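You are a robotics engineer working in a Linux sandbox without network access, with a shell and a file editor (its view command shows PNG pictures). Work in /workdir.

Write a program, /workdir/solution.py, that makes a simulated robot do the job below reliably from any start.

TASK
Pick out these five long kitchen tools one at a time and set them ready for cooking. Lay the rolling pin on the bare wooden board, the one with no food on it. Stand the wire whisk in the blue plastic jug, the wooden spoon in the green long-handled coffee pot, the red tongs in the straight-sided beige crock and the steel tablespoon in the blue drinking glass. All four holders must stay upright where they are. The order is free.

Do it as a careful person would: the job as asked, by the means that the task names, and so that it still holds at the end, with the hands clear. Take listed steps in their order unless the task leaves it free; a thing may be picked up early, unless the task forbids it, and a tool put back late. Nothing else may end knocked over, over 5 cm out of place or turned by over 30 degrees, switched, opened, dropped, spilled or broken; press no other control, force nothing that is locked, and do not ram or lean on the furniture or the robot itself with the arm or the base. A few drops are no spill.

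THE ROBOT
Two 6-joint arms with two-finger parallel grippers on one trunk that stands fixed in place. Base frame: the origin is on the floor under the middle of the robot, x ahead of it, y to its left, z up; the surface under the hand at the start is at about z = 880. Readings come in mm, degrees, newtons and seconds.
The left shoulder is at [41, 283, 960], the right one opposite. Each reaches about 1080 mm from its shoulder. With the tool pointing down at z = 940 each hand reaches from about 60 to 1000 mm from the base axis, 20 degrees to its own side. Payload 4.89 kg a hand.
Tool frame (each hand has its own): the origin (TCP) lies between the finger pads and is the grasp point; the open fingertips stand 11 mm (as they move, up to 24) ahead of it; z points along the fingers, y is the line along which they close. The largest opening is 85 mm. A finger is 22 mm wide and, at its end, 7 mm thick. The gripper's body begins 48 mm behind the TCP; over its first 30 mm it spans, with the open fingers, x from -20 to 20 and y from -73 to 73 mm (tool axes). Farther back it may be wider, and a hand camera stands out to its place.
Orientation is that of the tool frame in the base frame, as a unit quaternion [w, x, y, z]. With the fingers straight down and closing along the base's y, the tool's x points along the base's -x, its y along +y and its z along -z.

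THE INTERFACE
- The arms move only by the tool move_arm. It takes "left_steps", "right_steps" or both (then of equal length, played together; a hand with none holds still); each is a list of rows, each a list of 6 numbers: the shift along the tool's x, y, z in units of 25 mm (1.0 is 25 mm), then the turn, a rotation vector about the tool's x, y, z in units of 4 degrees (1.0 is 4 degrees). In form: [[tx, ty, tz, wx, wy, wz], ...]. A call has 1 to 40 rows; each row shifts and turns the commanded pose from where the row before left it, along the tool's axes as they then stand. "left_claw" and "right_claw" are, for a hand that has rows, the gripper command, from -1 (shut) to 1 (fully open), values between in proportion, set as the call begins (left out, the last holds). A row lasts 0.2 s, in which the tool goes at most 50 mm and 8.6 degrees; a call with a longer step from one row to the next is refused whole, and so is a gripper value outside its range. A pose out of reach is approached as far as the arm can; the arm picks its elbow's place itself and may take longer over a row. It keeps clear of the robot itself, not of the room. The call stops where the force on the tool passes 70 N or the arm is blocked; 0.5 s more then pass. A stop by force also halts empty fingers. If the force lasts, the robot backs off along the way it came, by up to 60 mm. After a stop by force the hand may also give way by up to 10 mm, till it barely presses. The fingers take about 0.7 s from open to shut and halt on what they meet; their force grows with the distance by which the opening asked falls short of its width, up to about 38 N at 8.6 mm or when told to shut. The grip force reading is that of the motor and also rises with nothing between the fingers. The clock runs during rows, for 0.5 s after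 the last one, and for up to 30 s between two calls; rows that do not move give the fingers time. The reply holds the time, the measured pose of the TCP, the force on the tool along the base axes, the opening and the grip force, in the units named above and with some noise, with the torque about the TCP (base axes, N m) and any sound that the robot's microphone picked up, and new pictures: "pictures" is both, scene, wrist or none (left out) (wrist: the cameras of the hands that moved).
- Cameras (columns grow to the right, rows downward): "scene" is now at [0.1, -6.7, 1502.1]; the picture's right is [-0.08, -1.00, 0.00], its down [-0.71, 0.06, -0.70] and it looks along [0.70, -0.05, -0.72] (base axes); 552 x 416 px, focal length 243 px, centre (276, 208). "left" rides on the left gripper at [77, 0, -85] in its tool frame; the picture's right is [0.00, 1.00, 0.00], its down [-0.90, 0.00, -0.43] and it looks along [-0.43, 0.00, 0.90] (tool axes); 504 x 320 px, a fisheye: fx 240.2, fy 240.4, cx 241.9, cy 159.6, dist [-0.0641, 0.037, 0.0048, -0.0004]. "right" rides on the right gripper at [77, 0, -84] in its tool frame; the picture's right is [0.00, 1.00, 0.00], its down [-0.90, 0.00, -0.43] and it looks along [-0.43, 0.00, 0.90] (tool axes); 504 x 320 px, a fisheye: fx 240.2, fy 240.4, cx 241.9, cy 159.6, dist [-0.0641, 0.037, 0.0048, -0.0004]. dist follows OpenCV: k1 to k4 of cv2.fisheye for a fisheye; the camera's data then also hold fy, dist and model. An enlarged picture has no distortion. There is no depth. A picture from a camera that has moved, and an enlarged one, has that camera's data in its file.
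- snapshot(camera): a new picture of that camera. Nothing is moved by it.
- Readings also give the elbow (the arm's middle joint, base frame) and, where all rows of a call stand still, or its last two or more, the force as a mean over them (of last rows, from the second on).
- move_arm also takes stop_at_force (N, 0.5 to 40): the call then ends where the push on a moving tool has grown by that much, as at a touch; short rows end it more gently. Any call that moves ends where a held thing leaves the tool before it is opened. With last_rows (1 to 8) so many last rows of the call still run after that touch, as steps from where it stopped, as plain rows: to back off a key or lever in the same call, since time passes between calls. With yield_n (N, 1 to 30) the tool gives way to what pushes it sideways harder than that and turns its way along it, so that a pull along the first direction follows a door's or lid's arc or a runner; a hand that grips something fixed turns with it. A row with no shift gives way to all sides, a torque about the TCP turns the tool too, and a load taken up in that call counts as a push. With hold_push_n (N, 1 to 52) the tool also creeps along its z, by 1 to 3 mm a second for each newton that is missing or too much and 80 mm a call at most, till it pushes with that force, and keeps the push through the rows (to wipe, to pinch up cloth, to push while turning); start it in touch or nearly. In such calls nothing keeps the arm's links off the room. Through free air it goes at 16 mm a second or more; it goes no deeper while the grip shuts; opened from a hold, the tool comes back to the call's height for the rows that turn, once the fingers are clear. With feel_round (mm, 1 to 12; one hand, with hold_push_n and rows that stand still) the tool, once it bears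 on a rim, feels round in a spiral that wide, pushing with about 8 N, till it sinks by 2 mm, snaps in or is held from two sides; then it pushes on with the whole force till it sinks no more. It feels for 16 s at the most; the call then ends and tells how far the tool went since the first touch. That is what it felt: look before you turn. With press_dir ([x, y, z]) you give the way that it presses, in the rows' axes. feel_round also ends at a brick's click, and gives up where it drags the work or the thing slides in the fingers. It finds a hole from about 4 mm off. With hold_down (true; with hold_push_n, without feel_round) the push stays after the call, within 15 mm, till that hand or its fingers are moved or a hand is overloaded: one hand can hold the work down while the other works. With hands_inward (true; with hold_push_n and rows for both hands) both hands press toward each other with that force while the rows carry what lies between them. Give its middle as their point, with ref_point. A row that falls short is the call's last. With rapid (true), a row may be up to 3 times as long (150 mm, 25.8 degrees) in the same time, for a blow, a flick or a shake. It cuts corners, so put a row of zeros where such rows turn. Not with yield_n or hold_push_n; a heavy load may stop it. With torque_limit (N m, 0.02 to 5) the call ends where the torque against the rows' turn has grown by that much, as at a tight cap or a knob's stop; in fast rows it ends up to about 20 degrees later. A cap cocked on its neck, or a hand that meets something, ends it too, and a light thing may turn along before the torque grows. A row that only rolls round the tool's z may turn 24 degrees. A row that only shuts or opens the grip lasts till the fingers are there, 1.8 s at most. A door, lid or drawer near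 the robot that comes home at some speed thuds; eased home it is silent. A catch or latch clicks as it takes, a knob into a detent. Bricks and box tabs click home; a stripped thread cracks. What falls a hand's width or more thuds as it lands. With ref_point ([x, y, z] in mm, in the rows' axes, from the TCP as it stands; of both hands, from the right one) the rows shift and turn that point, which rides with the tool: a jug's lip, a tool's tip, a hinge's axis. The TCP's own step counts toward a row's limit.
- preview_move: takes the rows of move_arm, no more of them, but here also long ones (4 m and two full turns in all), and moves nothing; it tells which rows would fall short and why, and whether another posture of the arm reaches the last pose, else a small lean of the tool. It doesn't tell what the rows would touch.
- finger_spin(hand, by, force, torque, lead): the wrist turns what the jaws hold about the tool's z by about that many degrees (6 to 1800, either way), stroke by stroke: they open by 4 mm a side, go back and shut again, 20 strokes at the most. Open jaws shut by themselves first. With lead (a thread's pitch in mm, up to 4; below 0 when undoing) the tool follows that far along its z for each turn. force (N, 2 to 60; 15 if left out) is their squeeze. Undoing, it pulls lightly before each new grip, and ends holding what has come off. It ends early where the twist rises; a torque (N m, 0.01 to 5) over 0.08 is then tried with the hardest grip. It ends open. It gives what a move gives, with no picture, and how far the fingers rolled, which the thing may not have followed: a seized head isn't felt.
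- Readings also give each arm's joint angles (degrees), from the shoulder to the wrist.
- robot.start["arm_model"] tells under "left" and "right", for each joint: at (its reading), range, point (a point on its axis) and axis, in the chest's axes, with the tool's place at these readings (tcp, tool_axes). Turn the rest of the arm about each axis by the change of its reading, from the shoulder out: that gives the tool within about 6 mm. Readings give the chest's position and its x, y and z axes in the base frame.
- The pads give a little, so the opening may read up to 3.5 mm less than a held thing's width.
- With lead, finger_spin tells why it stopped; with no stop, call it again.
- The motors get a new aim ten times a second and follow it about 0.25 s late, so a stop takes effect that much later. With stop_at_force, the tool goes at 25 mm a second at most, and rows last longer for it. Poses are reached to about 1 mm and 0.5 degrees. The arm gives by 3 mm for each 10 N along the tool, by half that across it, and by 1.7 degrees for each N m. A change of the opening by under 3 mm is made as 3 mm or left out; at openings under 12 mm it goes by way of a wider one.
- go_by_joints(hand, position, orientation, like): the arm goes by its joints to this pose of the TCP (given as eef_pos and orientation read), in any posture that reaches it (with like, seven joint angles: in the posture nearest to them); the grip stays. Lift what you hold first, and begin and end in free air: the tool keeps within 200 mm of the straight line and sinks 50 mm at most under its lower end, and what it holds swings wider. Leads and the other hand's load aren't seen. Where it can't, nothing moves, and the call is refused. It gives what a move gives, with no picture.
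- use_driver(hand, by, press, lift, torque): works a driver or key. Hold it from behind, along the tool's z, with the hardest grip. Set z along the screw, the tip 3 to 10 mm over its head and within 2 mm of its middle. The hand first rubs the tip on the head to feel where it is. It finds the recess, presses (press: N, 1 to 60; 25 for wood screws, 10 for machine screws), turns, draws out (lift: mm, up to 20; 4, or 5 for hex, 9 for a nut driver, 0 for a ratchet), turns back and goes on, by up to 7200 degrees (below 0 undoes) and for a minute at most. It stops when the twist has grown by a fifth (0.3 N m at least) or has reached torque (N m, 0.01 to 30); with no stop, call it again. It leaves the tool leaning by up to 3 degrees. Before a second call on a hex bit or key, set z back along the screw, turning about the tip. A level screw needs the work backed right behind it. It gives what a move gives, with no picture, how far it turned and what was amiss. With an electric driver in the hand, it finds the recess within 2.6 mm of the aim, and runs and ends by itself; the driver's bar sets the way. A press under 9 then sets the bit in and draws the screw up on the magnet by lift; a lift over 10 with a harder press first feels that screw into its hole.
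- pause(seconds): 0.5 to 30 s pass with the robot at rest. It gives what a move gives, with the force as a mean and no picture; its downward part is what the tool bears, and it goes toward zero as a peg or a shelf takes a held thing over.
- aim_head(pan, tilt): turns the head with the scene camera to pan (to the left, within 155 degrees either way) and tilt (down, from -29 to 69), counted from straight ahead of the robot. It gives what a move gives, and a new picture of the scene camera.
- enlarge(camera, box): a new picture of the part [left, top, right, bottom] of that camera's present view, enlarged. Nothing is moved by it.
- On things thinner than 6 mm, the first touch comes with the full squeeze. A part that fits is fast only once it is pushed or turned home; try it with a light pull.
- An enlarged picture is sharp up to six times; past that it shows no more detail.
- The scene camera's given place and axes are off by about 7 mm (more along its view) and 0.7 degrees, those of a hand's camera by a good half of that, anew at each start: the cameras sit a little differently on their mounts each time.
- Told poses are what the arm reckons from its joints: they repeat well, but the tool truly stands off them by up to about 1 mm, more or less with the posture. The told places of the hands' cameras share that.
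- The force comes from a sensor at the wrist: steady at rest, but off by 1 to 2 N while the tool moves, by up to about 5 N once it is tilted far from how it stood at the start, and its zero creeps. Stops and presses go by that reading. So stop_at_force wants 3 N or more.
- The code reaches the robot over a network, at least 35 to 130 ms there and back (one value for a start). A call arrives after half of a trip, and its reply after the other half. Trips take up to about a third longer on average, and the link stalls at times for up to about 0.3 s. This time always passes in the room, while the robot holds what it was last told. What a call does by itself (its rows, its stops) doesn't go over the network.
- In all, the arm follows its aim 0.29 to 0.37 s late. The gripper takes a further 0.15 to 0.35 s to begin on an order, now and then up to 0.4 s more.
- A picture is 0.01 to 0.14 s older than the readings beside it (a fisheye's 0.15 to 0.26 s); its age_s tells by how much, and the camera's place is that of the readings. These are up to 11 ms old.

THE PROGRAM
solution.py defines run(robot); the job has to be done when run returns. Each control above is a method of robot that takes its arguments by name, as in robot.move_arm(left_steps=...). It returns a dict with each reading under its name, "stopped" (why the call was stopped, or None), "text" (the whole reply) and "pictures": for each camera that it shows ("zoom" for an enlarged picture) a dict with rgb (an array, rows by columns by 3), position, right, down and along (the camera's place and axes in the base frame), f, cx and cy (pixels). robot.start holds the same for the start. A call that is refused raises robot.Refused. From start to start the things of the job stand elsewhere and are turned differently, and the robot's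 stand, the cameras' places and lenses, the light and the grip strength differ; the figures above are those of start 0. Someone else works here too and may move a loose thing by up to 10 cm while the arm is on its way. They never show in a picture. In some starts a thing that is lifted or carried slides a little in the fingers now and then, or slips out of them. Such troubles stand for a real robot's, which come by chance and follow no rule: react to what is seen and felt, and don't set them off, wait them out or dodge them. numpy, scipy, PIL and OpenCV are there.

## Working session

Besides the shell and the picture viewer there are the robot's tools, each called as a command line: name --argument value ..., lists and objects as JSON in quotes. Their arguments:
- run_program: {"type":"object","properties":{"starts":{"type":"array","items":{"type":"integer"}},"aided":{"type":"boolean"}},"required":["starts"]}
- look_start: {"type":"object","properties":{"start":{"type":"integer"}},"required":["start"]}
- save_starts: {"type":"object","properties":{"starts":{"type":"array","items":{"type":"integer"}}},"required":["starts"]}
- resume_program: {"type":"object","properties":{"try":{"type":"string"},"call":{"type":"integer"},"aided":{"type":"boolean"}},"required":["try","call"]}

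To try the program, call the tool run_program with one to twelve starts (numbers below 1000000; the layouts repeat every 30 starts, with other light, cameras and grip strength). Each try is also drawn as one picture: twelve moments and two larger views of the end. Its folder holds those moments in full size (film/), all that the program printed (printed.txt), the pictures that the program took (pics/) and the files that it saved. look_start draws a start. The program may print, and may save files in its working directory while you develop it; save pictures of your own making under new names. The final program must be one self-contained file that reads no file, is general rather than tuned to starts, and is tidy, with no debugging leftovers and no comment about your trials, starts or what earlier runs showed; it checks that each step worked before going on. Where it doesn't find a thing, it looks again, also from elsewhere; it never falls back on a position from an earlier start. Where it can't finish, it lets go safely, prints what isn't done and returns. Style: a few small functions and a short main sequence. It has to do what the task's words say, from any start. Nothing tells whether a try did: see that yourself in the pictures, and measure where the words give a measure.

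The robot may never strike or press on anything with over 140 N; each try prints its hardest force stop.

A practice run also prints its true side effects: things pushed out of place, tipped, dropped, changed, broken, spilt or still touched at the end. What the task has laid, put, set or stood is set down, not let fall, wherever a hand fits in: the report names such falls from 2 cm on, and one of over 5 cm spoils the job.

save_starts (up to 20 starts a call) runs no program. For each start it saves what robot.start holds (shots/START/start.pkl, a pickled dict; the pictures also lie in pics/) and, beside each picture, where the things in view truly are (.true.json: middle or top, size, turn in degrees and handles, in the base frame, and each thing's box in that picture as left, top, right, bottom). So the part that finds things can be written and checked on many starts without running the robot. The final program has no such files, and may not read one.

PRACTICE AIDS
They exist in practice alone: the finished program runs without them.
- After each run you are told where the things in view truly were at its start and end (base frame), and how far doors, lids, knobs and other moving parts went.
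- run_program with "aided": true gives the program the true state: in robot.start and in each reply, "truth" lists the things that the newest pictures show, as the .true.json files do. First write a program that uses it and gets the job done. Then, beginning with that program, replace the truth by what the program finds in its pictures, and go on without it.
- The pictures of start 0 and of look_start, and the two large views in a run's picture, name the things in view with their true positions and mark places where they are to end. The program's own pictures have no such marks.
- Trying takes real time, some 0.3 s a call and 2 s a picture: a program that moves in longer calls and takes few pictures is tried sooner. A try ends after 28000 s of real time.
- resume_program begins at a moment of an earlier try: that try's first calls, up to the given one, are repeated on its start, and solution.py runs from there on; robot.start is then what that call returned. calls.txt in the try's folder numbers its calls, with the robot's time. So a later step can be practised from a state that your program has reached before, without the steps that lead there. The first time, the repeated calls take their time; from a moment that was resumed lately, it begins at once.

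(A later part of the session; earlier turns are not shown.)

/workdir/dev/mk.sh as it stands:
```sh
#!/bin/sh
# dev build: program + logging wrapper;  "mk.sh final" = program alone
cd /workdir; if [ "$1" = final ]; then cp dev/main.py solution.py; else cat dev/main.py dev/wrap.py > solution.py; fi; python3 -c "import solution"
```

```bash
cd /workdir; wc -l dev/*.py dev/mk.sh; cat dev/main.py
```

```text
   49 dev/base.py
  185 dev/collect.py
   18 dev/ev0.py
   70 dev/ev1.py
   38 dev/ev2.py
   48 dev/lib.py
  649 dev/main.py
   55 dev/mech.py
   15 dev/mont.py
   24 dev/pics.py
    7 dev/t1.py
   17 dev/t2.py
  193 dev/vis.py
   82 dev/wrap.py
    3 dev/mk.sh
 1453 total
"""Stand four kitchen tools in their holders and lay the rolling pin on the bare board.

Things are found by fitting outlines of known size to the pictures of the hand cameras. One hand
carries a tool while the other one watches it from the side. Lengths are in mm, angles in degrees.
"""
from collections import namedtuple
from itertools import product

import cv2
import numpy as np
from scipy.spatial.transform import Rotation

UP = np.array([0.0, 0.0, 1.0])
COUNTER = 880
CARRY_HEIGHT = 1075
REACH = 808
ATTEMPTS = 6


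class Setback(Exception):
    """A step did not work and has to be begun anew."""


def heading(yaw):
    yaw = np.radians(yaw)
    return np.stack([np.cos(yaw), np.sin(yaw), 0 * yaw], -1)


def at_height(points, z):
    return np.insert(np.asarray(points, float)[..., :2], 2, z, axis=-1)


def wrap(angle, period=360):
    return (angle + period / 2) % period - period / 2


def unit(vectors):
    return vectors / np.linalg.norm(vectors, axis=-1, keepdims=True)


def grid(*ranges):
    return np.stack(np.meshgrid(*ranges), -1).reshape(-1, len(ranges)).astype(float)


def resample(line, count):
    line = np.array(line, float)
    run = np.r_[0, np.cumsum(np.linalg.norm(np.diff(line, axis=0), axis=1))]
    return np.stack([np.interp(np.linspace(0, run[-1], count), run, c) for c in line.T], 1)


def ring(x, radius, stop=180):
    turn = np.radians(np.linspace(0, stop, 20))
    return np.c_[x + 0 * turn, radius * np.sin(turn), radius * np.cos(turn)]


def blur(image, sigma):
    return cv2.GaussianBlur(image, (0, 0), sigma)


# ---------------------------------------------------------------- the things

class Shape:
    """An outline, given by one half: x runs along the thing, y across it, z out of its plane.

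    `colour` names the map that must be high inside, `tone` one that must be higher inside than
    outside. A shape that is not flat is round, and is rolled about x to face the camera."""

    def __init__(self, colour, tone, profile, lines=(), flat=False, core=(.94, .5, 1), outset=6):
        self.colour, self.tone, self.flat, self.length = colour, tone, flat, profile[-1][0]
        half = resample(np.pad(profile, ((0, 0), (0, 1))), 33)
        middle = np.array([self.length / 2, 0, 0])
        outward = unit(np.cross(UP, np.gradient(half, axis=0)))
        lines = [half, *(resample(line, 17) for line in lines)]
        self.starts, self.ends, self.inside, self.outside = (
            np.vstack([points, points * (1, -1, 1)]).astype(np.float32) for points in
            (np.vstack([line[:-1] for line in lines]), np.vstack([line[1:] for line in lines]),
             middle + (half - middle) * core, half + outset * outward))


def vessel(colour, profile, wall):
    (_, base), (height, rim) = profile[0], profile[-1]
    return Shape(colour, None, profile, [ring(height, rim), ring(height, rim - wall), ring(0, base, 90)])


Holder = namedtuple('Holder', 'name shape radius rim floor')
JUG = Holder('blue jug', vessel('blue', [(0, 50), (130, 58)], 3), 58, 1010, 884)
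POT = Holder('green pot', vessel('green', [(0, 51), (20, 53), (50, 46), (80, 40), (110, 48)], 2), 52, 990, 884)
CROCK = Holder('beige crock', vessel('wood', [(0, 47), (105, 54)], 5), 55, 985, 886)
GLASS = Holder('blue glass', vessel('blue', [(0, 29), (105, 35.5)], 2.5), 36, 985, 890)

Flat = namedtuple('Flat', 'name shape height')
BOARD = Flat('bare board', Shape('wood', 'warm', [(0, 0), (0, 75), (280, 75), (280, 0)], flat=True, outset=10), 892)

# A tool's outline begins at its foot, the end that goes into the holder. It lies at `height` and is
# gripped `grip` from the foot, where it is `width` wide, with the hand tilted by up to `tilt`.
Tool = namedtuple('Tool', 'name shape height grip width opening tilt lean goal')
TABLESPOON = Tool('tablespoon', Shape(
    'steel', 'bright', [(0, 0), (4, 10), (14, 17), (28, 19.5), (42, 17), (52, 10), (56, 2.7), (182, 5.4), (182, 0)],
    flat=True), 884, grip=152, width=11, opening=30, tilt=32, lean=11, goal=GLASS)
TONGS = Tool('tongs', Shape(
    'red', 'red', [(0, 0), (5, 5), (18, 5), (281, 35)],
    flat=True, core=1, outset=9), 908, grip=172, width=4.5, opening=24, tilt=34, lean=16, goal=CROCK)
PIN = Tool('rolling pin', Shape(
    'wood', 'warm', [(0, 0), (0, 7), (12, 13), (45, 13), (73, 10), (75, 27.5), (345, 27.5), (347, 10), (375, 13),
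                     (408, 13), (420, 7), (420, 0)]), 914, grip=210, width=55, opening=69, tilt=0, lean=0, goal=BOARD)
WHISK = Tool('whisk', Shape(
    'steel', 'wiry', [(0, 0), (3, 10), (12, 19), (30, 25.5), (48, 27), (75, 23.5), (110, 14), (145, 6), (167, 4.5),
                      (170, 10), (278, 9.5), (281, 2)], [[(10, 8, 0), (48, 15, 0), (110, 8, 0), (150, 2, 0)]],
    outset=12), 903, grip=200, width=20, opening=50, tilt=30, lean=16, goal=JUG)
WOODEN_SPOON = Tool('wooden spoon', Shape(
    'wood', 'warm', [(0, 0), (6, 5.6), (212, 5), (222, 14), (238, 21.5), (258, 24), (278, 21.5), (293, 14), (299, 6),
                     (299, 0)], flat=True), 891, grip=190, width=11, opening=36, tilt=28, lean=16, goal=POT)
FINGER_PADS = Shape('steel', None, [(-26.5, 49.6), (11, 49.6), (11, 42.6), (-26.5, 42.6), (-26.5, 49.6)],
                    [[(11, 42.6, 0), (11, 42.6, 22), (-26.5, 42.6, 22)]], flat=True)

# Hue, its half range, least and greatest saturation, least brightness.
COLOURS = {'wood': (42, 28, .08, .68, 75), 'red': (356, 18, .42, 2, 0), 'blue': (218, 28, .3, 2, 0),
           'green': (140, 32, .3, 2, 0), 'steel': (0, 400, -1, .38, 0), 'fruit': (30, 55, .62, 2, 0)}


# ---------------------------------------------------------------- seeing

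class View:
    """An undistorted picture, prepared for matching shapes."""

    def __init__(self, picture, correction):
        right, down, along = (np.array(picture[k]) for k in ('right', 'down', 'along'))
        self.eye = np.array(picture['position']) + correction
        self.camera = np.array([picture['f'] * right + picture['cx'] * along,
                                picture['f'] * down + picture['cy'] * along, along])
        rgb = blur(np.asarray(picture['rgb'], np.float32), .7)
        # Squaring the slope doubles its angle, so that an edge counts alike from either side.
        slope = (cv2.Sobel(rgb, -1, 1, 0) + 1j * cv2.Sobel(rgb, -1, 0, 1)) / 8
        field = (slope ** 2).mean(2) / ((abs(slope) ** 2).mean(2) + 20)
        self.edges = {sigma: blur(field.real, sigma) + 1j * blur(field.imag, sigma) for sigma in (1.2, 3)}
        hue, saturation, value = cv2.split(cv2.cvtColor(rgb + 3, cv2.COLOR_RGB2HSV))
        self.maps = {name: np.clip(.5 + np.minimum.reduce([(reach - abs(wrap(hue - middle))) / 8,
                                                           10 * (saturation - low), 10 * (high - saturation), (value - dark) / 20]), 0, 1)
                     for name, (middle, reach, low, high, dark) in COLOURS.items()}
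        closed, opened = (cv2.morphologyEx(value, op, np.ones((5, 5))) for op in (cv2.MORPH_CLOSE, cv2.MORPH_OPEN))
        warm = (rgb[..., 0] - rgb[..., 2]) / 35
        cool = np.clip(2 - 2 * (warm - blur(warm, 15)), 0, 1)
        self.maps.update(bright=rgb.min(2) / 60, warm=warm, steel=self.maps['steel'] * cool,
                         wiry=blur(np.minimum((closed - opened) / 15, 1), 2.5))

    def pixels(self, points, origin=np.zeros(3), frame=np.eye(3)):
        """Where points given in one or many frames show, as column + 1j * row."""
        offset = ((origin - self.eye) @ self.camera.T).astype(np.float32)
        ray = (self.camera @ frame).astype(np.float32) @ points.T + offset[..., None]
        return (ray[..., 0, :] + 1j * ray[..., 1, :]) / np.maximum(ray[..., 2, :], 1)

    def match(self, shape, origin, axis, across, sigma):
        """How well the shape shows in each of the poses, up to 1."""
        across = across if shape.flat else unit(np.cross(self.eye - origin, axis))
        origin, axis, across = np.broadcast_arrays(origin, axis, across)
        frame = np.stack([axis, across, np.cross(axis, across)], -1)
        start, end, inside, outside = (self.pixels(points, origin, frame) for points in
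                                       (shape.starts, shape.ends, shape.inside, shape.outside))
        along = (end - start).conj() / (abs(end - start) + 1e-3)
        edges = -(sample(self.edges[sigma], (start + end) / 2) * along ** 2).real
        score = (edges.mean(1) + np.minimum(*np.hsplit(edges, 2)).mean(1)) / 2
        if shape.tone:
            inner, outer = sample(self.maps[shape.tone], inside), sample(self.maps[shape.tone], outside)
            score = (score + (inner - outer).mean(1) / 2 / np.sqrt(np.hstack([inner, outer]).var(1) + .02)) / 2
        return score * sample(self.maps[shape.colour], inside).mean(1)

    def edge_places(self, height):
        """Points of the picture's edges and their yaws, taken to lie at a height."""
        rows, columns = 2 * np.array(np.nonzero(abs(self.edges[1.2][::2, ::2]) > .4))
        pixel = columns + .5 + 1j * (rows + .5)
        ends = []
        for end in (pixel, pixel + 1j * np.sqrt(self.edges[1.2][rows, columns])):
            ray = np.c_[end.real, end.imag, np.ones(len(end))] @ np.linalg.inv(self.camera).T
            ends.append(self.eye + ray * (height - self.eye[2]) / np.minimum(ray[:, 2:], -1e-3))
        step = ends[1] - ends[0]
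        return ends[0], np.degrees(np.arctan2(step[:, 1], step[:, 0]))


def sample(image, pixels):
    rows, columns = image.shape
    x, y = pixels.real.astype(np.int32), pixels.imag.astype(np.int32)
    seen = (x >= 0) & (x < columns) & (y >= 0) & (y < rows)
    return image.ravel()[(y * columns + x) * seen] * seen


def best_fit(view, shape, frames, seeds, spread):
    """The best score and its parameters, searched near the seeds; `frames` turns parameters into poses."""
    def scores(trials, sigma):
        return np.concatenate([view.match(shape, *frames(part), sigma)
                               for part in np.array_split(trials, len(trials) // 2000 + 1)])

    if not len(seeds):
        return 0.0, None
    random = np.random.default_rng(0)
    best = seeds[np.argsort(-scores(seeds, 3))[:150]]
    for scale, sigma, keep in ((1, 3, 40), (.6, 3, 20), (.4, 1.2, 12), (.3, 1.2, 6), (.15, 1.2, 3), (.08, 1.2, 1)):
        steps = np.vstack([np.zeros(len(spread)), random.normal(size=(59, len(spread))) * spread * scale])
        trials = best[:, None] + steps
        table = scores(np.vstack(trials), sigma).reshape(len(best), -1)
        order = np.argsort(-table.max(1))[:keep]
        best = trials[order, table.argmax(1)[order]]
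    return float(table.max()), best[0]


def fit_lying(view, thing, near=None):
    """Score and pose (x and y of the middle, yaw from foot to top) of a thing that lies flat."""
    shape = thing.shape

    def frames(poses):
        axis = heading(poses[:, 2])
        return at_height(poses, thing.height) - shape.length / 2 * axis, axis, heading(poses[:, 2] + 90)

    # Each edge in the picture may be a certain straight piece of the outline, lying either way round.
    (x, y, _), (dx, dy, _) = shape.starts[20], shape.ends[20] - shape.starts[20]
    points, yaws = view.edge_places(thing.height)
    yaws = np.r_[yaws, yaws + 180] - np.degrees(np.arctan2(dy, dx))
    middles = np.vstack([points, points]) - (x - shape.length / 2) * heading(yaws) - y * heading(yaws + 90)
    likely = (abs(middles[:, 0] - 660) < 250) & (abs(middles[:, 1]) < 800)
    if near is not None:
        likely &= np.hypot(*(middles[:, :2] - near[:2]).T) < 140
    return best_fit(view, shape, frames, np.c_[middles[:, :2], yaws][likely], (5, 5, 2.5))


def fit_holder(view, holder, others, near=None):
    """Score and place of an upright holder, away from the places of the others."""
    seeds = grid(np.arange(420, 1130, 7), np.arange(-750, 750, 7))
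    for other in others:
        seeds = seeds[np.hypot(*(seeds - other).T) > 70]
    if near is not None:
        seeds = seeds[np.hypot(*(seeds - near).T) < 140]
    return best_fit(view, holder.shape, lambda places: (at_height(places, COUNTER), UP, None), seeds, (5, 5))


def fit_held(view, hand, tool, foot, axis):
    """Score, foot and axis (tool frame) of a tool that may have swung and slid since it was gripped."""
    pads = np.array([0, 0, 15.0])

    def shifted(changes):
        swings = Rotation.from_euler('y', changes[:, :1], degrees=True)
        return pads + swings.apply(foot - pads - changes[:, 1:] * axis), swings.apply(axis)

    def frames(changes):
        feet, axes = (vectors @ hand.rotation.T for vectors in shifted(changes))
        return hand.position + feet, axes, unit(np.cross(np.cross(axes, hand.rotation[:, 1]), axes))

    score, change = best_fit(view, tool.shape, frames, grid(np.arange(-24, 25), np.arange(-30, 31, 3)), (.5, 2))
    return (score, *(vectors[0] for vectors in shifted(change[None])))


def fit_standing(view, tool, place):
    """Score and pose (foot, crossing of the rim's plane, roll) of a tool that stands in its holder."""
    holder = tool.goal

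    def frames(poses):
        within = holder.radius / np.maximum(holder.radius, np.hypot(poses[:, 0:4:2], poses[:, 1:4:2]))
        feet = at_height(place + poses[:, :2] * within[:, :1], holder.floor)
        axes = unit(at_height(place + poses[:, 2:4] * within[:, 1:], holder.rim) - feet)
        return feet, axes, unit(np.cross(axes, heading(poses[:, 4])))

    way, lean, roll = grid(np.arange(0, 360, 6), np.arange(.1, 1, .1), np.arange(0, 180, 30)).T
    crossings = holder.radius * lean[:, None] * heading(way)[:, :2]
    return best_fit(view, tool.shape, frames, np.c_[-.8 * crossings, crossings, roll], (4, 4, 3, 3, 12))


# ---------------------------------------------------------------- moving

def tool_axes(yaw, pitch):
    """The fingers point down, swung by `pitch` toward `yaw`; the camera is on the side away from `yaw`."""
    return Rotation.from_euler('ZY', [yaw, 180 - pitch], degrees=True).as_matrix()


class Hand:
    # Balls round the gripper, its camera and the wrist: middle in the tool frame, and radius.
    BODY = np.array([[0, 48, -55, 22], [0, -48, -55, 22], [0, 0, -90, 40], [0, 0, -135, 42],
                     [0, 0, -185, 42], [0, 0, -242, 55], [77, 0, -92, 32]])

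    def __init__(self, robot, side, sign):
        self.robot, self.side, self.sign, self.reply = robot, side, sign, robot.start
        self.lens = robot.start['pictures'][side]
        self.camera_axes = np.array([self.lens[k] for k in ('right', 'down', 'along')]) @ self.rotation
        self.camera_place = (self.lens['position'] - self.position) @ self.rotation
        self.camera_error = np.zeros(3)
        self.taken_from = None

    @property
    def position(self):
        return np.array(self.reply[self.side + '_eef_pos'], float)
< truncated lines 305-381 >
...it(ray[:2])
        size = np.array(self.lens['rgb'].shape[1::-1])
        half = min(size[1] / 2, self.lens['f'] * np.arctan(radius / np.linalg.norm(ray)))
        middle = np.clip((self.lens['cx'], self.lens['cy']) + self.lens['f'] * off_axis, half, size - half)
        reply = self.robot.enlarge(camera=self.side, box=[round(v) for v in (*(middle - half), *(middle + half))])
        return View(reply['pictures']['zoom'], self.rotation @ self.camera_error)

    def calibrate(self):
        """Find out where the camera truly sits from how it sees the open fingers."""
        def frames(errors):
            return self.position + ((11, 0, 0) - errors) @ self.rotation.T, self.rotation[:, 2], self.rotation[:, 1]

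        span = np.arange(-10, 11, 1.5)
        view = self.look(self.position, 75)
        self.camera_error = best_fit(view, FINGER_PADS, frames, grid(span, span, span), (1, 1, 1))[1]

    def watch(self, place, worker):
        """Turn the camera on a place from aside of the working hand."""
        plane = worker.posture(at_height(place, 1000), tool_axes(0, 0))[0]
        x, y, _ = at_height(place, 0) - 380 * heading(plane - 50 * self.sign)
        spot = np.array([max(x, 500), self.sign * max(self.sign * y, -30), 1300])
        way = at_height(place, 1000) - spot
        self.move(spot, np.degrees(np.arctan2(way[1], way[0])),
                  np.degrees(np.arctan2(np.hypot(*way[:2]), -way[2])) - 15, step=45)

    def let_go(self, opening):
        self.grip(opening)
        self.taken_from = None
        self.move(self.position - 50 * self.rotation[:, 2] + 10 * UP, step=12)
        self.move(self.position - 50 * self.rotation[:, 2] + 40 * UP)
        self.move(self.position - 20 * self.rotation[:, 2] + 80 * UP, opening=85)


# ---------------------------------------------------------------- the job

def require(condition, complaint):
    if not condition:
        raise Setback(complaint)


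def found(thing, fits, least):
    score, pose = max(fits, key=lambda fit: fit[0])
    require(score > least, f'the {thing.name} is not in sight')
    return pose


class Kitchen:
    def __init__(self, robot):
        self.left, self.right = Hand(robot, 'left', 1), Hand(robot, 'right', -1)
        self.places = {}
        self.released = {}
        for hand in (self.left, self.right):
            hand.park()
            hand.calibrate()

    def survey(self, tool, attempt):
        """Find the empty holders, the board and the tool, from a different lookout at each attempt."""
        views = []
        for hand in (self.left, self.right):
            hand.park((0, -90, 70)[attempt % 3])
            views += [hand.look(np.array([660, hand.position[1] + side, COUNTER]), 400) for side in (-190, 190)]
        filled = [placed.goal for placed in self.released if placed is not tool]
        for holder in (JUG, POT, CROCK, GLASS):
            if holder not in filled:
                score, place = max((fit_holder(view, holder, self.others(holder)) for view in views),
                                   key=lambda fit: fit[0])
                if score > .25:
                    self.places[holder] = place
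        if tool is PIN:
            self.places[BOARD] = found(BOARD, [fit_lying(view, BOARD) for view in views], .45)
        require(tool.goal in self.places, f'the {tool.goal.name} is not in sight')
        return found(tool, [fit_lying(view, tool) for view in views], .35)

    def others(self, holder):
        return [place[:2] for other, place in self.places.items() if other not in (holder, BOARD)]

    def obstacles(self):
        """Upright cylinders (x, y, radius, top) round the holders and what stands in them."""
        cylinders = [(*place, holder.radius, holder.rim) for holder, place in self.places.items() if holder is not BOARD]
        for tool, (_, yaw) in self.released.items():
            if tool is not PIN:
                cylinders += [(*(self.places[tool.goal] + .3 * part * heading(yaw)[:2]), 35, tool.goal.floor + part + 15)
                              for part in (.55 * tool.shape.length, .9 * tool.shape.length)]
        return cylinders

    def plan_grasp(self, hand, tool, pose):
        """The point between the pads, and the hand's yaw and pitch."""
        yaw = pose[2]
        point = at_height(pose, tool.height) + (tool.grip - tool.shape.length / 2) * heading(yaw)
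        plane = hand.posture(point, tool_axes(0, 0))[0]
        if tool is PIN:
            return point, plane + wrap(yaw - plane, 180), 0
        if tool is TONGS:  # by one arm, since they lie open over other things
            point, yaw = point + 22.5 * heading(yaw + 90) - 5 * UP, yaw + 6

        def cost(angles):
            rotation = tool_axes(*angles)
            position = point - 15 * rotation[:, 2]
            twist = abs(angles[0] - hand.posture(position, rotation)[0])
            return (10 * max(0, twist - 172) + abs(wrap(angles[0] - yaw)) + angles[1] / 100
                    + max(hand.shortfall(position + lift * UP, rotation, self.obstacles()) for lift in (0, 20)))

        yaws = wrap(yaw + np.arange(-12, 13, 2) - plane) + plane
        return point, *min(product(yaws, range(-tool.tilt, 1, 2)), key=cost)

    def hover(self, hand, tool, pose):
        """Hold the hand over the tool until two looks agree on where it lies."""
        point, yaw, pitch = self.plan_grasp(hand, tool, pose)
        hand.move(point + 300 * UP, yaw, pitch, step=45)
        for _ in range(6):
            hand.move(point + 140 * UP, yaw, pitch or -20)
            view = hand.look(at_height(pose, tool.height), 300)
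            before, pose = pose, found(tool, [fit_lying(view, tool, pose)], .35)
            point, yaw, pitch = self.plan_grasp(hand, tool, pose)
            if np.hypot(*(pose - before)[:2]) < 6 and abs(wrap(pose[2] - before[2], 180)) < 3:
                return point, yaw, pitch
        raise Setback(f'the {tool.name} does not lie still')

    def pick(self, hand, tool, pose):
        """Grip and lift the tool; gives its foot and its axis in the tool frame."""
        point, yaw, pitch = self.hover(hand, tool, pose)
        grasp = point - 5 * UP if tool is PIN else point - 15 * tool_axes(yaw, pitch)[:, 2]
        hand.move(grasp + 55 * UP, yaw, pitch, opening=tool.opening)
        if tool is PIN:
            hand.move(grasp, yaw, pitch, step=5, touch=5)
        else:
            require(not hand.move(grasp + 24 * UP, yaw, pitch, step=5, touch=4), 'something is in the way')
            if hand.move(grasp + (5 if tool is TONGS else -14) * UP, yaw, pitch, step=2, touch=4):
                hand.move(hand.position + 1.5 * UP, yaw, pitch)
        require(hand.position[2] < grasp[2] + 18, f'the fingers do not get down to the {tool.name}')
        hand.grip(0)
        require(abs(hand.width - tool.width) < 2.5 + tool.width / 8, f'the fingers missed the {tool.name}')
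        hand.taken_from = hand.position, yaw, pitch
        axis = heading(yaw - 6 * (tool is TONGS))
        foot = point - tool.grip * axis - (22.5 * np.cross(UP, axis) if tool is TONGS else 0)
        foot, axis = (foot - hand.position) @ hand.rotation, axis @ hand.rotation
        hand.move(hand.position + 35 * UP + 7 * heading(yaw + 90) * (tool is TONGS), step=8)
        hand.move(at_height(hand.position, 1015 if tool is PIN else CARRY_HEIGHT + 20))
        return foot, axis

    def plan_insertion(self, hand, tool, foot, axis):
        """The hand's yaw and pitch that stand the tool in its holder, leaning away from the robot."""
        holder, place = tool.goal, self.places[tool.goal]
        plane = hand.posture(at_height(place, holder.floor), tool_axes(0, 0))[0]
        upright = 90 - np.degrees(np.arctan2(-axis[2], -axis[0]))

        def cost(option):
            turn, lean = option
            rotation = tool_axes(plane + turn, upright - lean)
            return abs(turn) / 60 - lean / 6 + max(
                hand.shortfall(at_height(place, z) - rotation @ foot, rotation, self.obstacles())
                for z in (holder.floor, holder.rim + 12))

        turn, lean = min(product(range(-60, 61, 10), range(tool.lean, -13, -2)), key=cost)
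        return plane + turn, upright - lean

    def stand(self, hand, watcher, tool, foot, axis):
        """Carry the tool over its holder, aim it by what the watcher sees, and lower it to the floor."""
        holder, gripped = tool.goal, (foot, axis)
        yaw, pitch = self.plan_insertion(hand, tool, foot, axis)
        hand.move(at_height(hand.position - (50, 0, 0), CARRY_HEIGHT + foot[2]), yaw, 0)
        hand.move(at_height(self.places[holder], CARRY_HEIGHT), yaw, pitch, about=foot)
        watcher.watch(self.places[holder], hand)
        for _ in range(8):
            require(hand.width > tool.width / 2, f'the {tool.name} has slipped out')
            view = watcher.look(at_height(self.places[holder], holder.rim + 50), 210)
            fit = fit_holder(view, holder, self.others(holder), self.places[holder])
            place = self.places[holder] = found(holder, [fit], .2)
            score, *held = fit_held(view, hand, tool, *gripped)
            foot, axis = held if score > .2 else (foot, axis)
            miss = hand.position + hand.rotation @ foot - at_height(place, holder.rim + 20)
            if np.hypot(*miss[:2]) > 6 or miss[2] > 15:
                yaw, pitch = self.plan_insertion(hand, tool, foot, axis)
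                if np.hypot(*miss[:2]) > 30:
                    hand.move(at_height(hand.position + hand.rotation @ foot, CARRY_HEIGHT), about=foot)
                    hand.move(at_height(place, CARRY_HEIGHT), yaw, pitch, about=foot)
                hand.move(at_height(place, holder.rim + 20), yaw, pitch, about=foot, step=20)
                continue
            if not hand.move(at_height(place, holder.floor + 20), yaw, pitch, about=foot, step=5, touch=4):
                hand.move(hand.position - 45 * UP, step=1.6, touch=3)
            if (hand.position + hand.rotation @ foot)[2] < holder.floor + 25:
                self.released[tool] = hand, yaw
                return hand.let_go(tool.opening)
            hand.move(at_height(hand.position + hand.rotation @ foot, holder.rim + 40), about=foot, step=15)
        raise Setback(f'the {tool.name} does not go into the {holder.name}')

    def plan_pin(self, hand, view):
        """The place and yaw nearest the board's middle line at which the pin's handles touch nothing."""
        board = self.places[BOARD]
        span = np.arange(-300, 301, 6)
        points = at_height(board[:2] + grid(span, span), 912)
        fruit = points[sample(blur(view.maps['fruit'], 2), view.pixels(points)) > .7]
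        circles = np.vstack([np.c_[fruit[:, :2], np.zeros(len(fruit))], np.array(self.obstacles())[:, :3]])
        plane = hand.posture(at_height(board, 1000), tool_axes(0, 0))[0]

        def cost(option):
            shift, turn = option
            line = board[:2] + shift * heading(board[2])[:2] + np.outer(np.linspace(-200, 200, 21), heading(board[2] + turn)[:2])
            room = np.min(np.linalg.norm(line[:, None] - circles[:, :2], axis=2) - circles[:, 2])
            return 10 * max(0, 28 - room) + abs(shift) + 5 * abs(turn)

        shift, turn = min(product(range(-70, 71, 10), range(-12, 13, 3)), key=cost)
        return at_height(board, 1015) + shift * heading(board[2]), plane + wrap(board[2] + turn - plane, 180)

    def lay(self, hand, watcher):
        """Carry the pin round the holders to the board, look at the board anew, and set the pin down."""
        board = self.places[BOARD]
        hand.move(at_height([480, hand.position[1]], 1015), step=25)
        hand.move(at_height([480, board[1]], 1015), wrap(board[2], 180), step=25)
        watcher.watch(board[:2], hand)
        for _ in range(6):
            view = watcher.look(at_height(self.places[BOARD], BOARD.height), 330)
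            self.places[BOARD] = found(BOARD, [fit_lying(view, BOARD, self.places[BOARD])], .35)
            target, yaw = self.plan_pin(hand, view)
            arrived = np.linalg.norm(hand.position - target) < 15
            hand.move(target, yaw, 0, step=25)
            require(hand.width > PIN.width / 2, 'the rolling pin has slipped out')
            if arrived:
                hand.move(at_height(target, 950), step=20)
                hand.move(at_height(target, 900), step=2.5, touch=6)
                self.released[PIN] = hand, yaw
                return hand.let_go(PIN.opening)
        raise Setback('the board does not lie still')

    def other(self, hand):
        return self.right if hand is self.left else self.left

    def is_in_place(self, tool):
        if tool not in self.released:
            return False
        hand, _ = self.released[tool]
        watcher, place = self.other(hand), self.places[tool.goal]
        watcher.watch(place[:2], hand)
        if tool is PIN:
            view = watcher.look(at_height(place, BOARD.height), 330)
            score, pose = fit_lying(view, PIN._replace(height=BOARD.height + 27.5), place)
            result = score > .25 and (abs((pose - place) @ np.c_[heading(place[2]), heading(place[2] + 90)]) < (110, 60)).all()
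        else:
            view = watcher.look(at_height(place, tool.goal.rim + 20), 210)
            result = fit_standing(view, tool, place)[0] > .2
        watcher.park()
        return result

    def put(self, tool, attempt):
        pose = self.survey(tool, attempt)
        hand = self.left if pose[1] + self.places[tool.goal][1] > 0 else self.right
        try:
            foot, axis = self.pick(hand, tool, pose)
            if tool is PIN:
                self.lay(hand, self.other(hand))
            else:
                self.stand(hand, self.other(hand), tool, foot, axis)
        except Setback:
            self.other(hand).park()
            if hand.taken_from and hand.width > 2:
                position, yaw, pitch = hand.taken_from
                hand.move(hand.position + 80 * UP)
                hand.move(at_height(position, 1200), yaw, pitch)
                hand.move(position + 80 * UP)
                hand.move(position, step=3, touch=5)
            hand.let_go(tool.opening)
            raise

    def finish(self, tool):
        for attempt in range(ATTEMPTS):
            try:
                if self.is_in_place(tool):
                    return True
                self.put(tool, attempt)
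            except Setback as setback:
                print(f'{tool.name}: {setback}')
        return self.is_in_place(tool)


def run(robot):
    kitchen = Kitchen(robot)
    tools = (TABLESPOON, TONGS, PIN, WHISK, WOODEN_SPOON)
    for tool in tools:
        kitchen.finish(tool)
    kitchen.left.park()
    kitchen.right.park()
    undone = [tool for tool in tools if not kitchen.finish(tool)]
    for tool in undone:
        print(f'Not done: the {tool.name} is not seen at the {tool.goal.name}.')
    if not undone:
        print('All five tools are in their places.')
```

```bash
cd /workdir; cat dev/wrap.py dev/mk.sh dev/lib.py dev/ev2.py; ls; ls tries* 2>/dev/null | head -50
```

```text
# ================= development wrapper (not part of the final program)
import pickle, sys, time
LOG, TR, OUT = [], {}, []
TN = {'bare board': 'bread board', 'blue jug': 'jug', 'green pot': 'rakweh', 'beige crock': 'laban crock', 'blue glass': 'tumbler'}
NOW = {}
def say(*a, loud=False):
    s = f'{NOW.get("t", 0):6.1f} #{NOW.get("n", 0)} ' + ' '.join(str(np.round(x, 1)) if isinstance(x, np.ndarray) else f'{x:.2f}' if isinstance(x, float) else str(x) for x in a)
    OUT.append(s)
    if loud: print(s)
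class Proxy:
    def __init__(s, robot): s.r = robot; s.start = robot.start; s.note(robot.start)
    def note(s, r):
        NOW['t'] = r.get('time', NOW.get('t', 0)); NOW['r'] = r
        for t in r.get('truth') or []: TR[t['name']] = t
        return r
    def move_arm(s, **k):
        NOW['n'] = NOW.get('n', 0) + 1; r = s.note(s.r.move_arm(**k))
        if r['stopped']: say('stop', r['stopped'][:110], loud='as was asked' not in r['stopped'])
        return r
    def enlarge(s, camera, box):
        NOW['n'] = NOW.get('n', 0) + 1; r = s.note(s.r.enlarge(camera=camera, box=box)); p = r['pictures']['zoom']; L = s.start['pictures'][camera]
        v, u = np.indices(p['rgb'].shape[:2]); x, y = (u - p['cx']) / p['f'], (v - p['cy']) / p['f']; q = np.hypot(x, y) + 1e-9; th = np.arctan(q)
        k = th * (1 + sum(d * th ** (2 * i + 2) for i, d in enumerate(L['dist']))) / q
        U, V = L['cx'] + L['f'] * k * x, L['cy'] + L['f'] * k * y
        p['rgb'] = p['rgb'] * ((U >= 0) & (U < 504) & (V >= 0) & (V < 320))[..., None]
        return r
_look = Hand.look
HANDS = {}
def look(self, point, radius):
    HANDS[self.side] = self
    v = _look(self, point, radius); f = sys._getframe(1)
    while f.f_code.co_name == '<listcomp>': f = f.f_back
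    tool = f.f_locals.get('tool', PIN if f.f_code.co_name == 'lay' else None)
    v.entry = dict(kind=f.f_code.co_name, name=tool and tool.name, side=self.side, p=self.position, R=self.rotation, cal=self.camera_error, n=NOW['n'], all=dict(TR), fits=[],
                   hands={k: (h.position, h.rotation, h.width) for k, h in HANDS.items()})
    LOG.append(v.entry); return v
Hand.look = look
def true_pose(name, T):
    t = T.get(TN.get(name, name))
    if t is None: return None
    if 'top' in t: return np.array(t['top'][:2])
    c = np.array(t['centre'])
    if name == 'tablespoon': return np.r_[c[:2] + 3 * heading(t['yaw'] + 90)[:2], t['yaw'] - 90]
    if name == 'tongs': return np.r_[(np.array(t['handles'][0]) + 21.5 * heading(t['yaw']))[:2], t['yaw']]
    return np.r_[c[:2], t['yaw'] + 180 * (name == 'whisk')]
def error(name, q, T):
    tp = true_pose(name, T)
    if tp is None or q is None: return None
    e = q - tp
    if len(e) == 3:
        e[2] = wrap(e[2], 180 if name in ('bare board', 'rolling pin') else 360); e[:2] = e[:2] @ heading(tp[2])[:2], e[:2] @ heading(tp[2] + 90)[:2]
    return e
def patch(fn):
    old = globals()[fn]
    def new(view, thing, *a):
        s, q = old(view, thing, *a); e = error(thing.name, q, TR) if fn != 'fit_standing' else q
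        view.entry['fits'].append(dict(fn=fn, name=thing.name, s=s, q=q, e=e, args=a))
        if view.entry['kind'] != 'survey' or s > .25: say(view.entry['kind'], view.entry['side'], view.entry['n'], fn, thing.name, s, e if e is not None else q)
        return s, q
    globals()[fn] = new
for fn in ('fit_lying', 'fit_holder', 'fit_standing'): patch(fn)
_held = fit_held
def fit_held(view, hand, tool, foot, axis):
    s, f, a = _held(view, hand, tool, foot, axis); t = TR.get(tool.name); e = None
    if t: e = ((np.array(t.get('handles', [t['centre']])[0]) - hand.position) @ hand.rotation - f); e = np.array([e @ a, e @ np.cross(a, [0, 1, 0]), e[1]])
    view.entry['fits'].append(dict(fn='fit_held', name=tool.name, s=s, q=(f, a), e=e, args=(hand.side, foot, axis)))
    say('held', view.entry['n'], tool.name, s, 'foot change', f - foot, 'true mark (along, off, side)', e)
    return s, f, a
fit_held, _fit_held = fit_held, None
_grip = Hand.grip
def grip(self, opening):
    _grip(self, opening); say('grip', self.side, opening, self.width, self.position, np.array(self.angles))
Hand.grip = grip
_run = run
def run(robot):
    t0 = time.process_time()
    try: _run(Proxy(robot))
    finally:
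        say('cpu', time.process_time() - t0, {k: h.camera_error.round(1).tolist() for k, h in HANDS.items()})
        pickle.dump(LOG, open('log.pkl', 'wb')); open('dev.txt', 'w').write('\n'.join(OUT) + '\n')
#!/bin/sh
# dev build: program + logging wrapper;  "mk.sh final" = program alone
cd /workdir; if [ "$1" = final ]; then cp dev/main.py solution.py; else cat dev/main.py dev/wrap.py > solution.py; fi; python3 -c "import solution"
import sys,os,glob,pickle,time,numpy as np,cv2
sys.path.insert(0,'/workdir/dev'); os.chdir('/workdir')
import main; from main import *
from pics import load; from mont import montage
from types import SimpleNamespace as NS
cv2.setNumThreads(1)
_w=open('dev/wrap.py').read(); TN = {'bare board': 'bread board', 'blue jug': 'jug', 'green pot': 'rakweh', 'beige crock': 'laban crock', 'blue glass': 'tumbler'}
exec(_w[_w.index('def true_pose'):_w.index('def patch')])
THING={t.name:t for t in (TABLESPOON,TONGS,PIN,WHISK,WOODEN_SPOON,BOARD,JUG,POT,CROCK,GLASS)}
def data(run):
    run=run if '/' in run else glob.glob(f'runs/{run}*')[0]
    L=pickle.load(open(f'{run}/log.pkl','rb')); Z=sorted(glob.glob(f'{run}/pics/*_zoom.png'),key=lambda f:int(f.split('/')[-1].split('_')[0]))
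    for l,f in zip(L,Z): l['f']=f; l['run']=run; l['tag']=run[5:].replace('start','')+'/'+f[-12:-9]
    return L[:len(Z)]
def view(l,mask=True):
    p=load(l['f'])
    if mask:
        L=load(l['run']+f"/pics/000_{l['side']}")
        v, u = np.indices(p['rgb'].shape[:2]); x, y = (u - p['cx']) / p['f'], (v - p['cy']) / p['f']; q = np.hypot(x, y) + 1e-9; th = np.arctan(q)
        k = th * (1 + sum(d * th ** (2 * i + 2) for i, d in enumerate(L['dist']))) / q
        U, V = L['cx'] + L['f'] * k * x, L['cy'] + L['f'] * k * y
        p['rgb'] = p['rgb'] * ((U >= 0) & (U < 504) & (V >= 0) & (V < 320))[..., None]
    v=View(p,l['R']@l['cal']); v.rgb=p['rgb']; return v
_bf=main.best_fit; LAST={}
def bf(view,shape,frames,*a,**k):
    s,q=_bf(view,shape,frames,*a,**k); LAST.update(shape=shape,frame=None if q is None else frames(q[None])); return s,q
main.best_fit=bf
def hand_of(l,side): p,R,w=l['hands'][side]; return NS(position=p,rotation=R,width=w)
def redo(l,v,f):
    t=THING[f['name']]
    if f['fn']=='fit_held': return main.fit_held(v,hand_of(l,f['args'][0]),t,*f['args'][1:])
    return getattr(main,f['fn'])(v,t,*f['args'])
def draw(im,v,col=None):
    if LAST['frame'] is None: return
    shape=LAST['shape']; o,a,b=LAST['frame']; k=im.shape[1]/v.rgb.shape[1]
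    b=b if shape.flat else unit(np.cross(v.eye-o,a)); o,a,b=np.broadcast_arrays(o,a,b); F=np.stack([a,b,np.cross(a,b)],-1)
    s,e=v.pixels(shape.starts,o,F)[0],v.pixels(shape.ends,o,F)[0]; al=(e-s).conj()/(abs(e-s)+1e-3); x=-(sample(v.edges[1.2],(s+e)/2)*al**2).real
    for m,y in zip((s+e)/2*k,x):
        if abs(m)<1e4: cv2.circle(im,(int(m.real),int(m.imag)),1,col or ((0,255,0) if y>.4 else (0,255,255) if y>0 else (0,0,255)),-1)
def show(ls,cols=3,size=504,only=None,out='view/a.png'):
    ims=[]
    for l in ls:
        v=view(l); im=cv2.resize(np.ascontiguousarray(v.rgb[...,::-1]),(size,size),interpolation=cv2.INTER_CUBIC if size>504 else cv2.INTER_AREA); txt=l['tag']
        for f in l['fits']:
            if only is not None and f['name'] not in only and f['fn'] not in only: continue
            s=redo(l,v,f)[0]; draw(im,v); txt+=' %s %.2f'%(f['name'].split()[-1][:5],s)
        cv2.putText(im,txt,(4,16),0,.5,(255,0,255),2); ims.append(im)
    cv2.imwrite(out,montage(ims,cols))
import sys; sys.path.insert(0,'/workdir/dev')
from lib import *
from multiprocessing import Pool
NAMES=sys.argv[1].split(',')
OLD=sorted(glob.glob('runs/01[34]_*')); NEW=[r for r in sorted(glob.glob('runs/*')) if int(r[5:8])>=int(os.environ.get('FROM',15)) and os.path.exists(r+'/log.pkl')]
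KIND={'survey_hand':'survey','mid_hand':'survey','final_hand':'survey','above':'hover','hover':'hover','survey':'survey'}
def one(run):
    out=[]; old=run in OLD; cal=old and pickle.load(open(run+'/cal.pkl','rb')); group=0; prev=None
    for l in data(run):
        k=l['kind']; group+=k!=prev; prev=k
        if 'R' not in l or k not in KIND: continue
        names=[n for n in NAMES if KIND[k]=='survey' or l['name']==n]
        if not old and k=='survey': names=[n for n in names if n==l['name'] or n=='bare board' and l['name']=='rolling pin' or not hasattr(THING[n],'height') and l['name']=='tablespoon']
        if old and k=='mid_hand': names=[n for n in names if n in('whisk','wooden spoon','tablespoon')]
        if old and k=='final_hand': names=[n for n in names if n in('whisk','wooden spoon','tablespoon','tongs')]
        if old and k=='survey_hand': names=[n for n in names if n!='wooden spoon']
        if not names: continue
        if old: l['cal']=cal[l['side']]
        v=view(l)
        for n in names:
            t=THING[n]; tr=l['all'].get(TN.get(n,n)); lying=tr is not None and tr.get('centre',[0,0,0])[2]<935
            if tr is None: continue
            s,q=fit_lying(v,t) if hasattr(t,'height') else fit_holder(v,t,[]); e=error(n,q,l['all'])
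            if not lying and e is not None and np.hypot(*e[:2])<200: continue
            out.append(dict(name=n,g=(run,group),kind=('old ' if old else 'new ')+KIND[k],s=s,e=e,ok=lying and e is not None and abs(e).max()<25,tag=l['tag'],lying=lying))
    return out
if __name__=='__main__':
    R=sum(Pool(2).map(one,(OLD if not os.environ.get('NEW') else [])+NEW,1),[])
    for name in NAMES:
        print('==',name)
        for kind in ('old survey','new survey','old hover','new hover'):
            k=[x for x in R if x['name']==name and x['kind']==kind]
            if not k: continue
            G={x['g'] for x in k if x['lying']}
            best=sorted((max([x for x in k if x['g']==g],key=lambda x:x['s']*x['ok']) for g in G),key=lambda x:x['s']*x['ok']); E=np.array([x['e'] for x in best if x['ok']])
            marg=sorted(max(x['s']*x['ok'] for x in k if x['g']==g)-max(x['s']*(not x['ok']) for x in k if x['g']==g) for g in G)
            false=sorted((x for x in k if not x['ok']),key=lambda x:-x['s'])[:2]
            print(f'  {kind:10s}','true',' '.join('%.2f'%(x['s']*x['ok'])+(f"({x['tag']})" if i==0 else '') for i,x in enumerate(best[:3]+best[-1:])),'| false',' '.join('%.2f(%s)'%(x['s'],x['tag']) for x in false),'| margin',np.round(marg[:2],2),'| err',*((E.mean(0).round(1),abs(E-E.mean(0)).max(0).round(1)) if len(E) else ()))
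dev
pics
runs
shots
solution.py
start0
view
```

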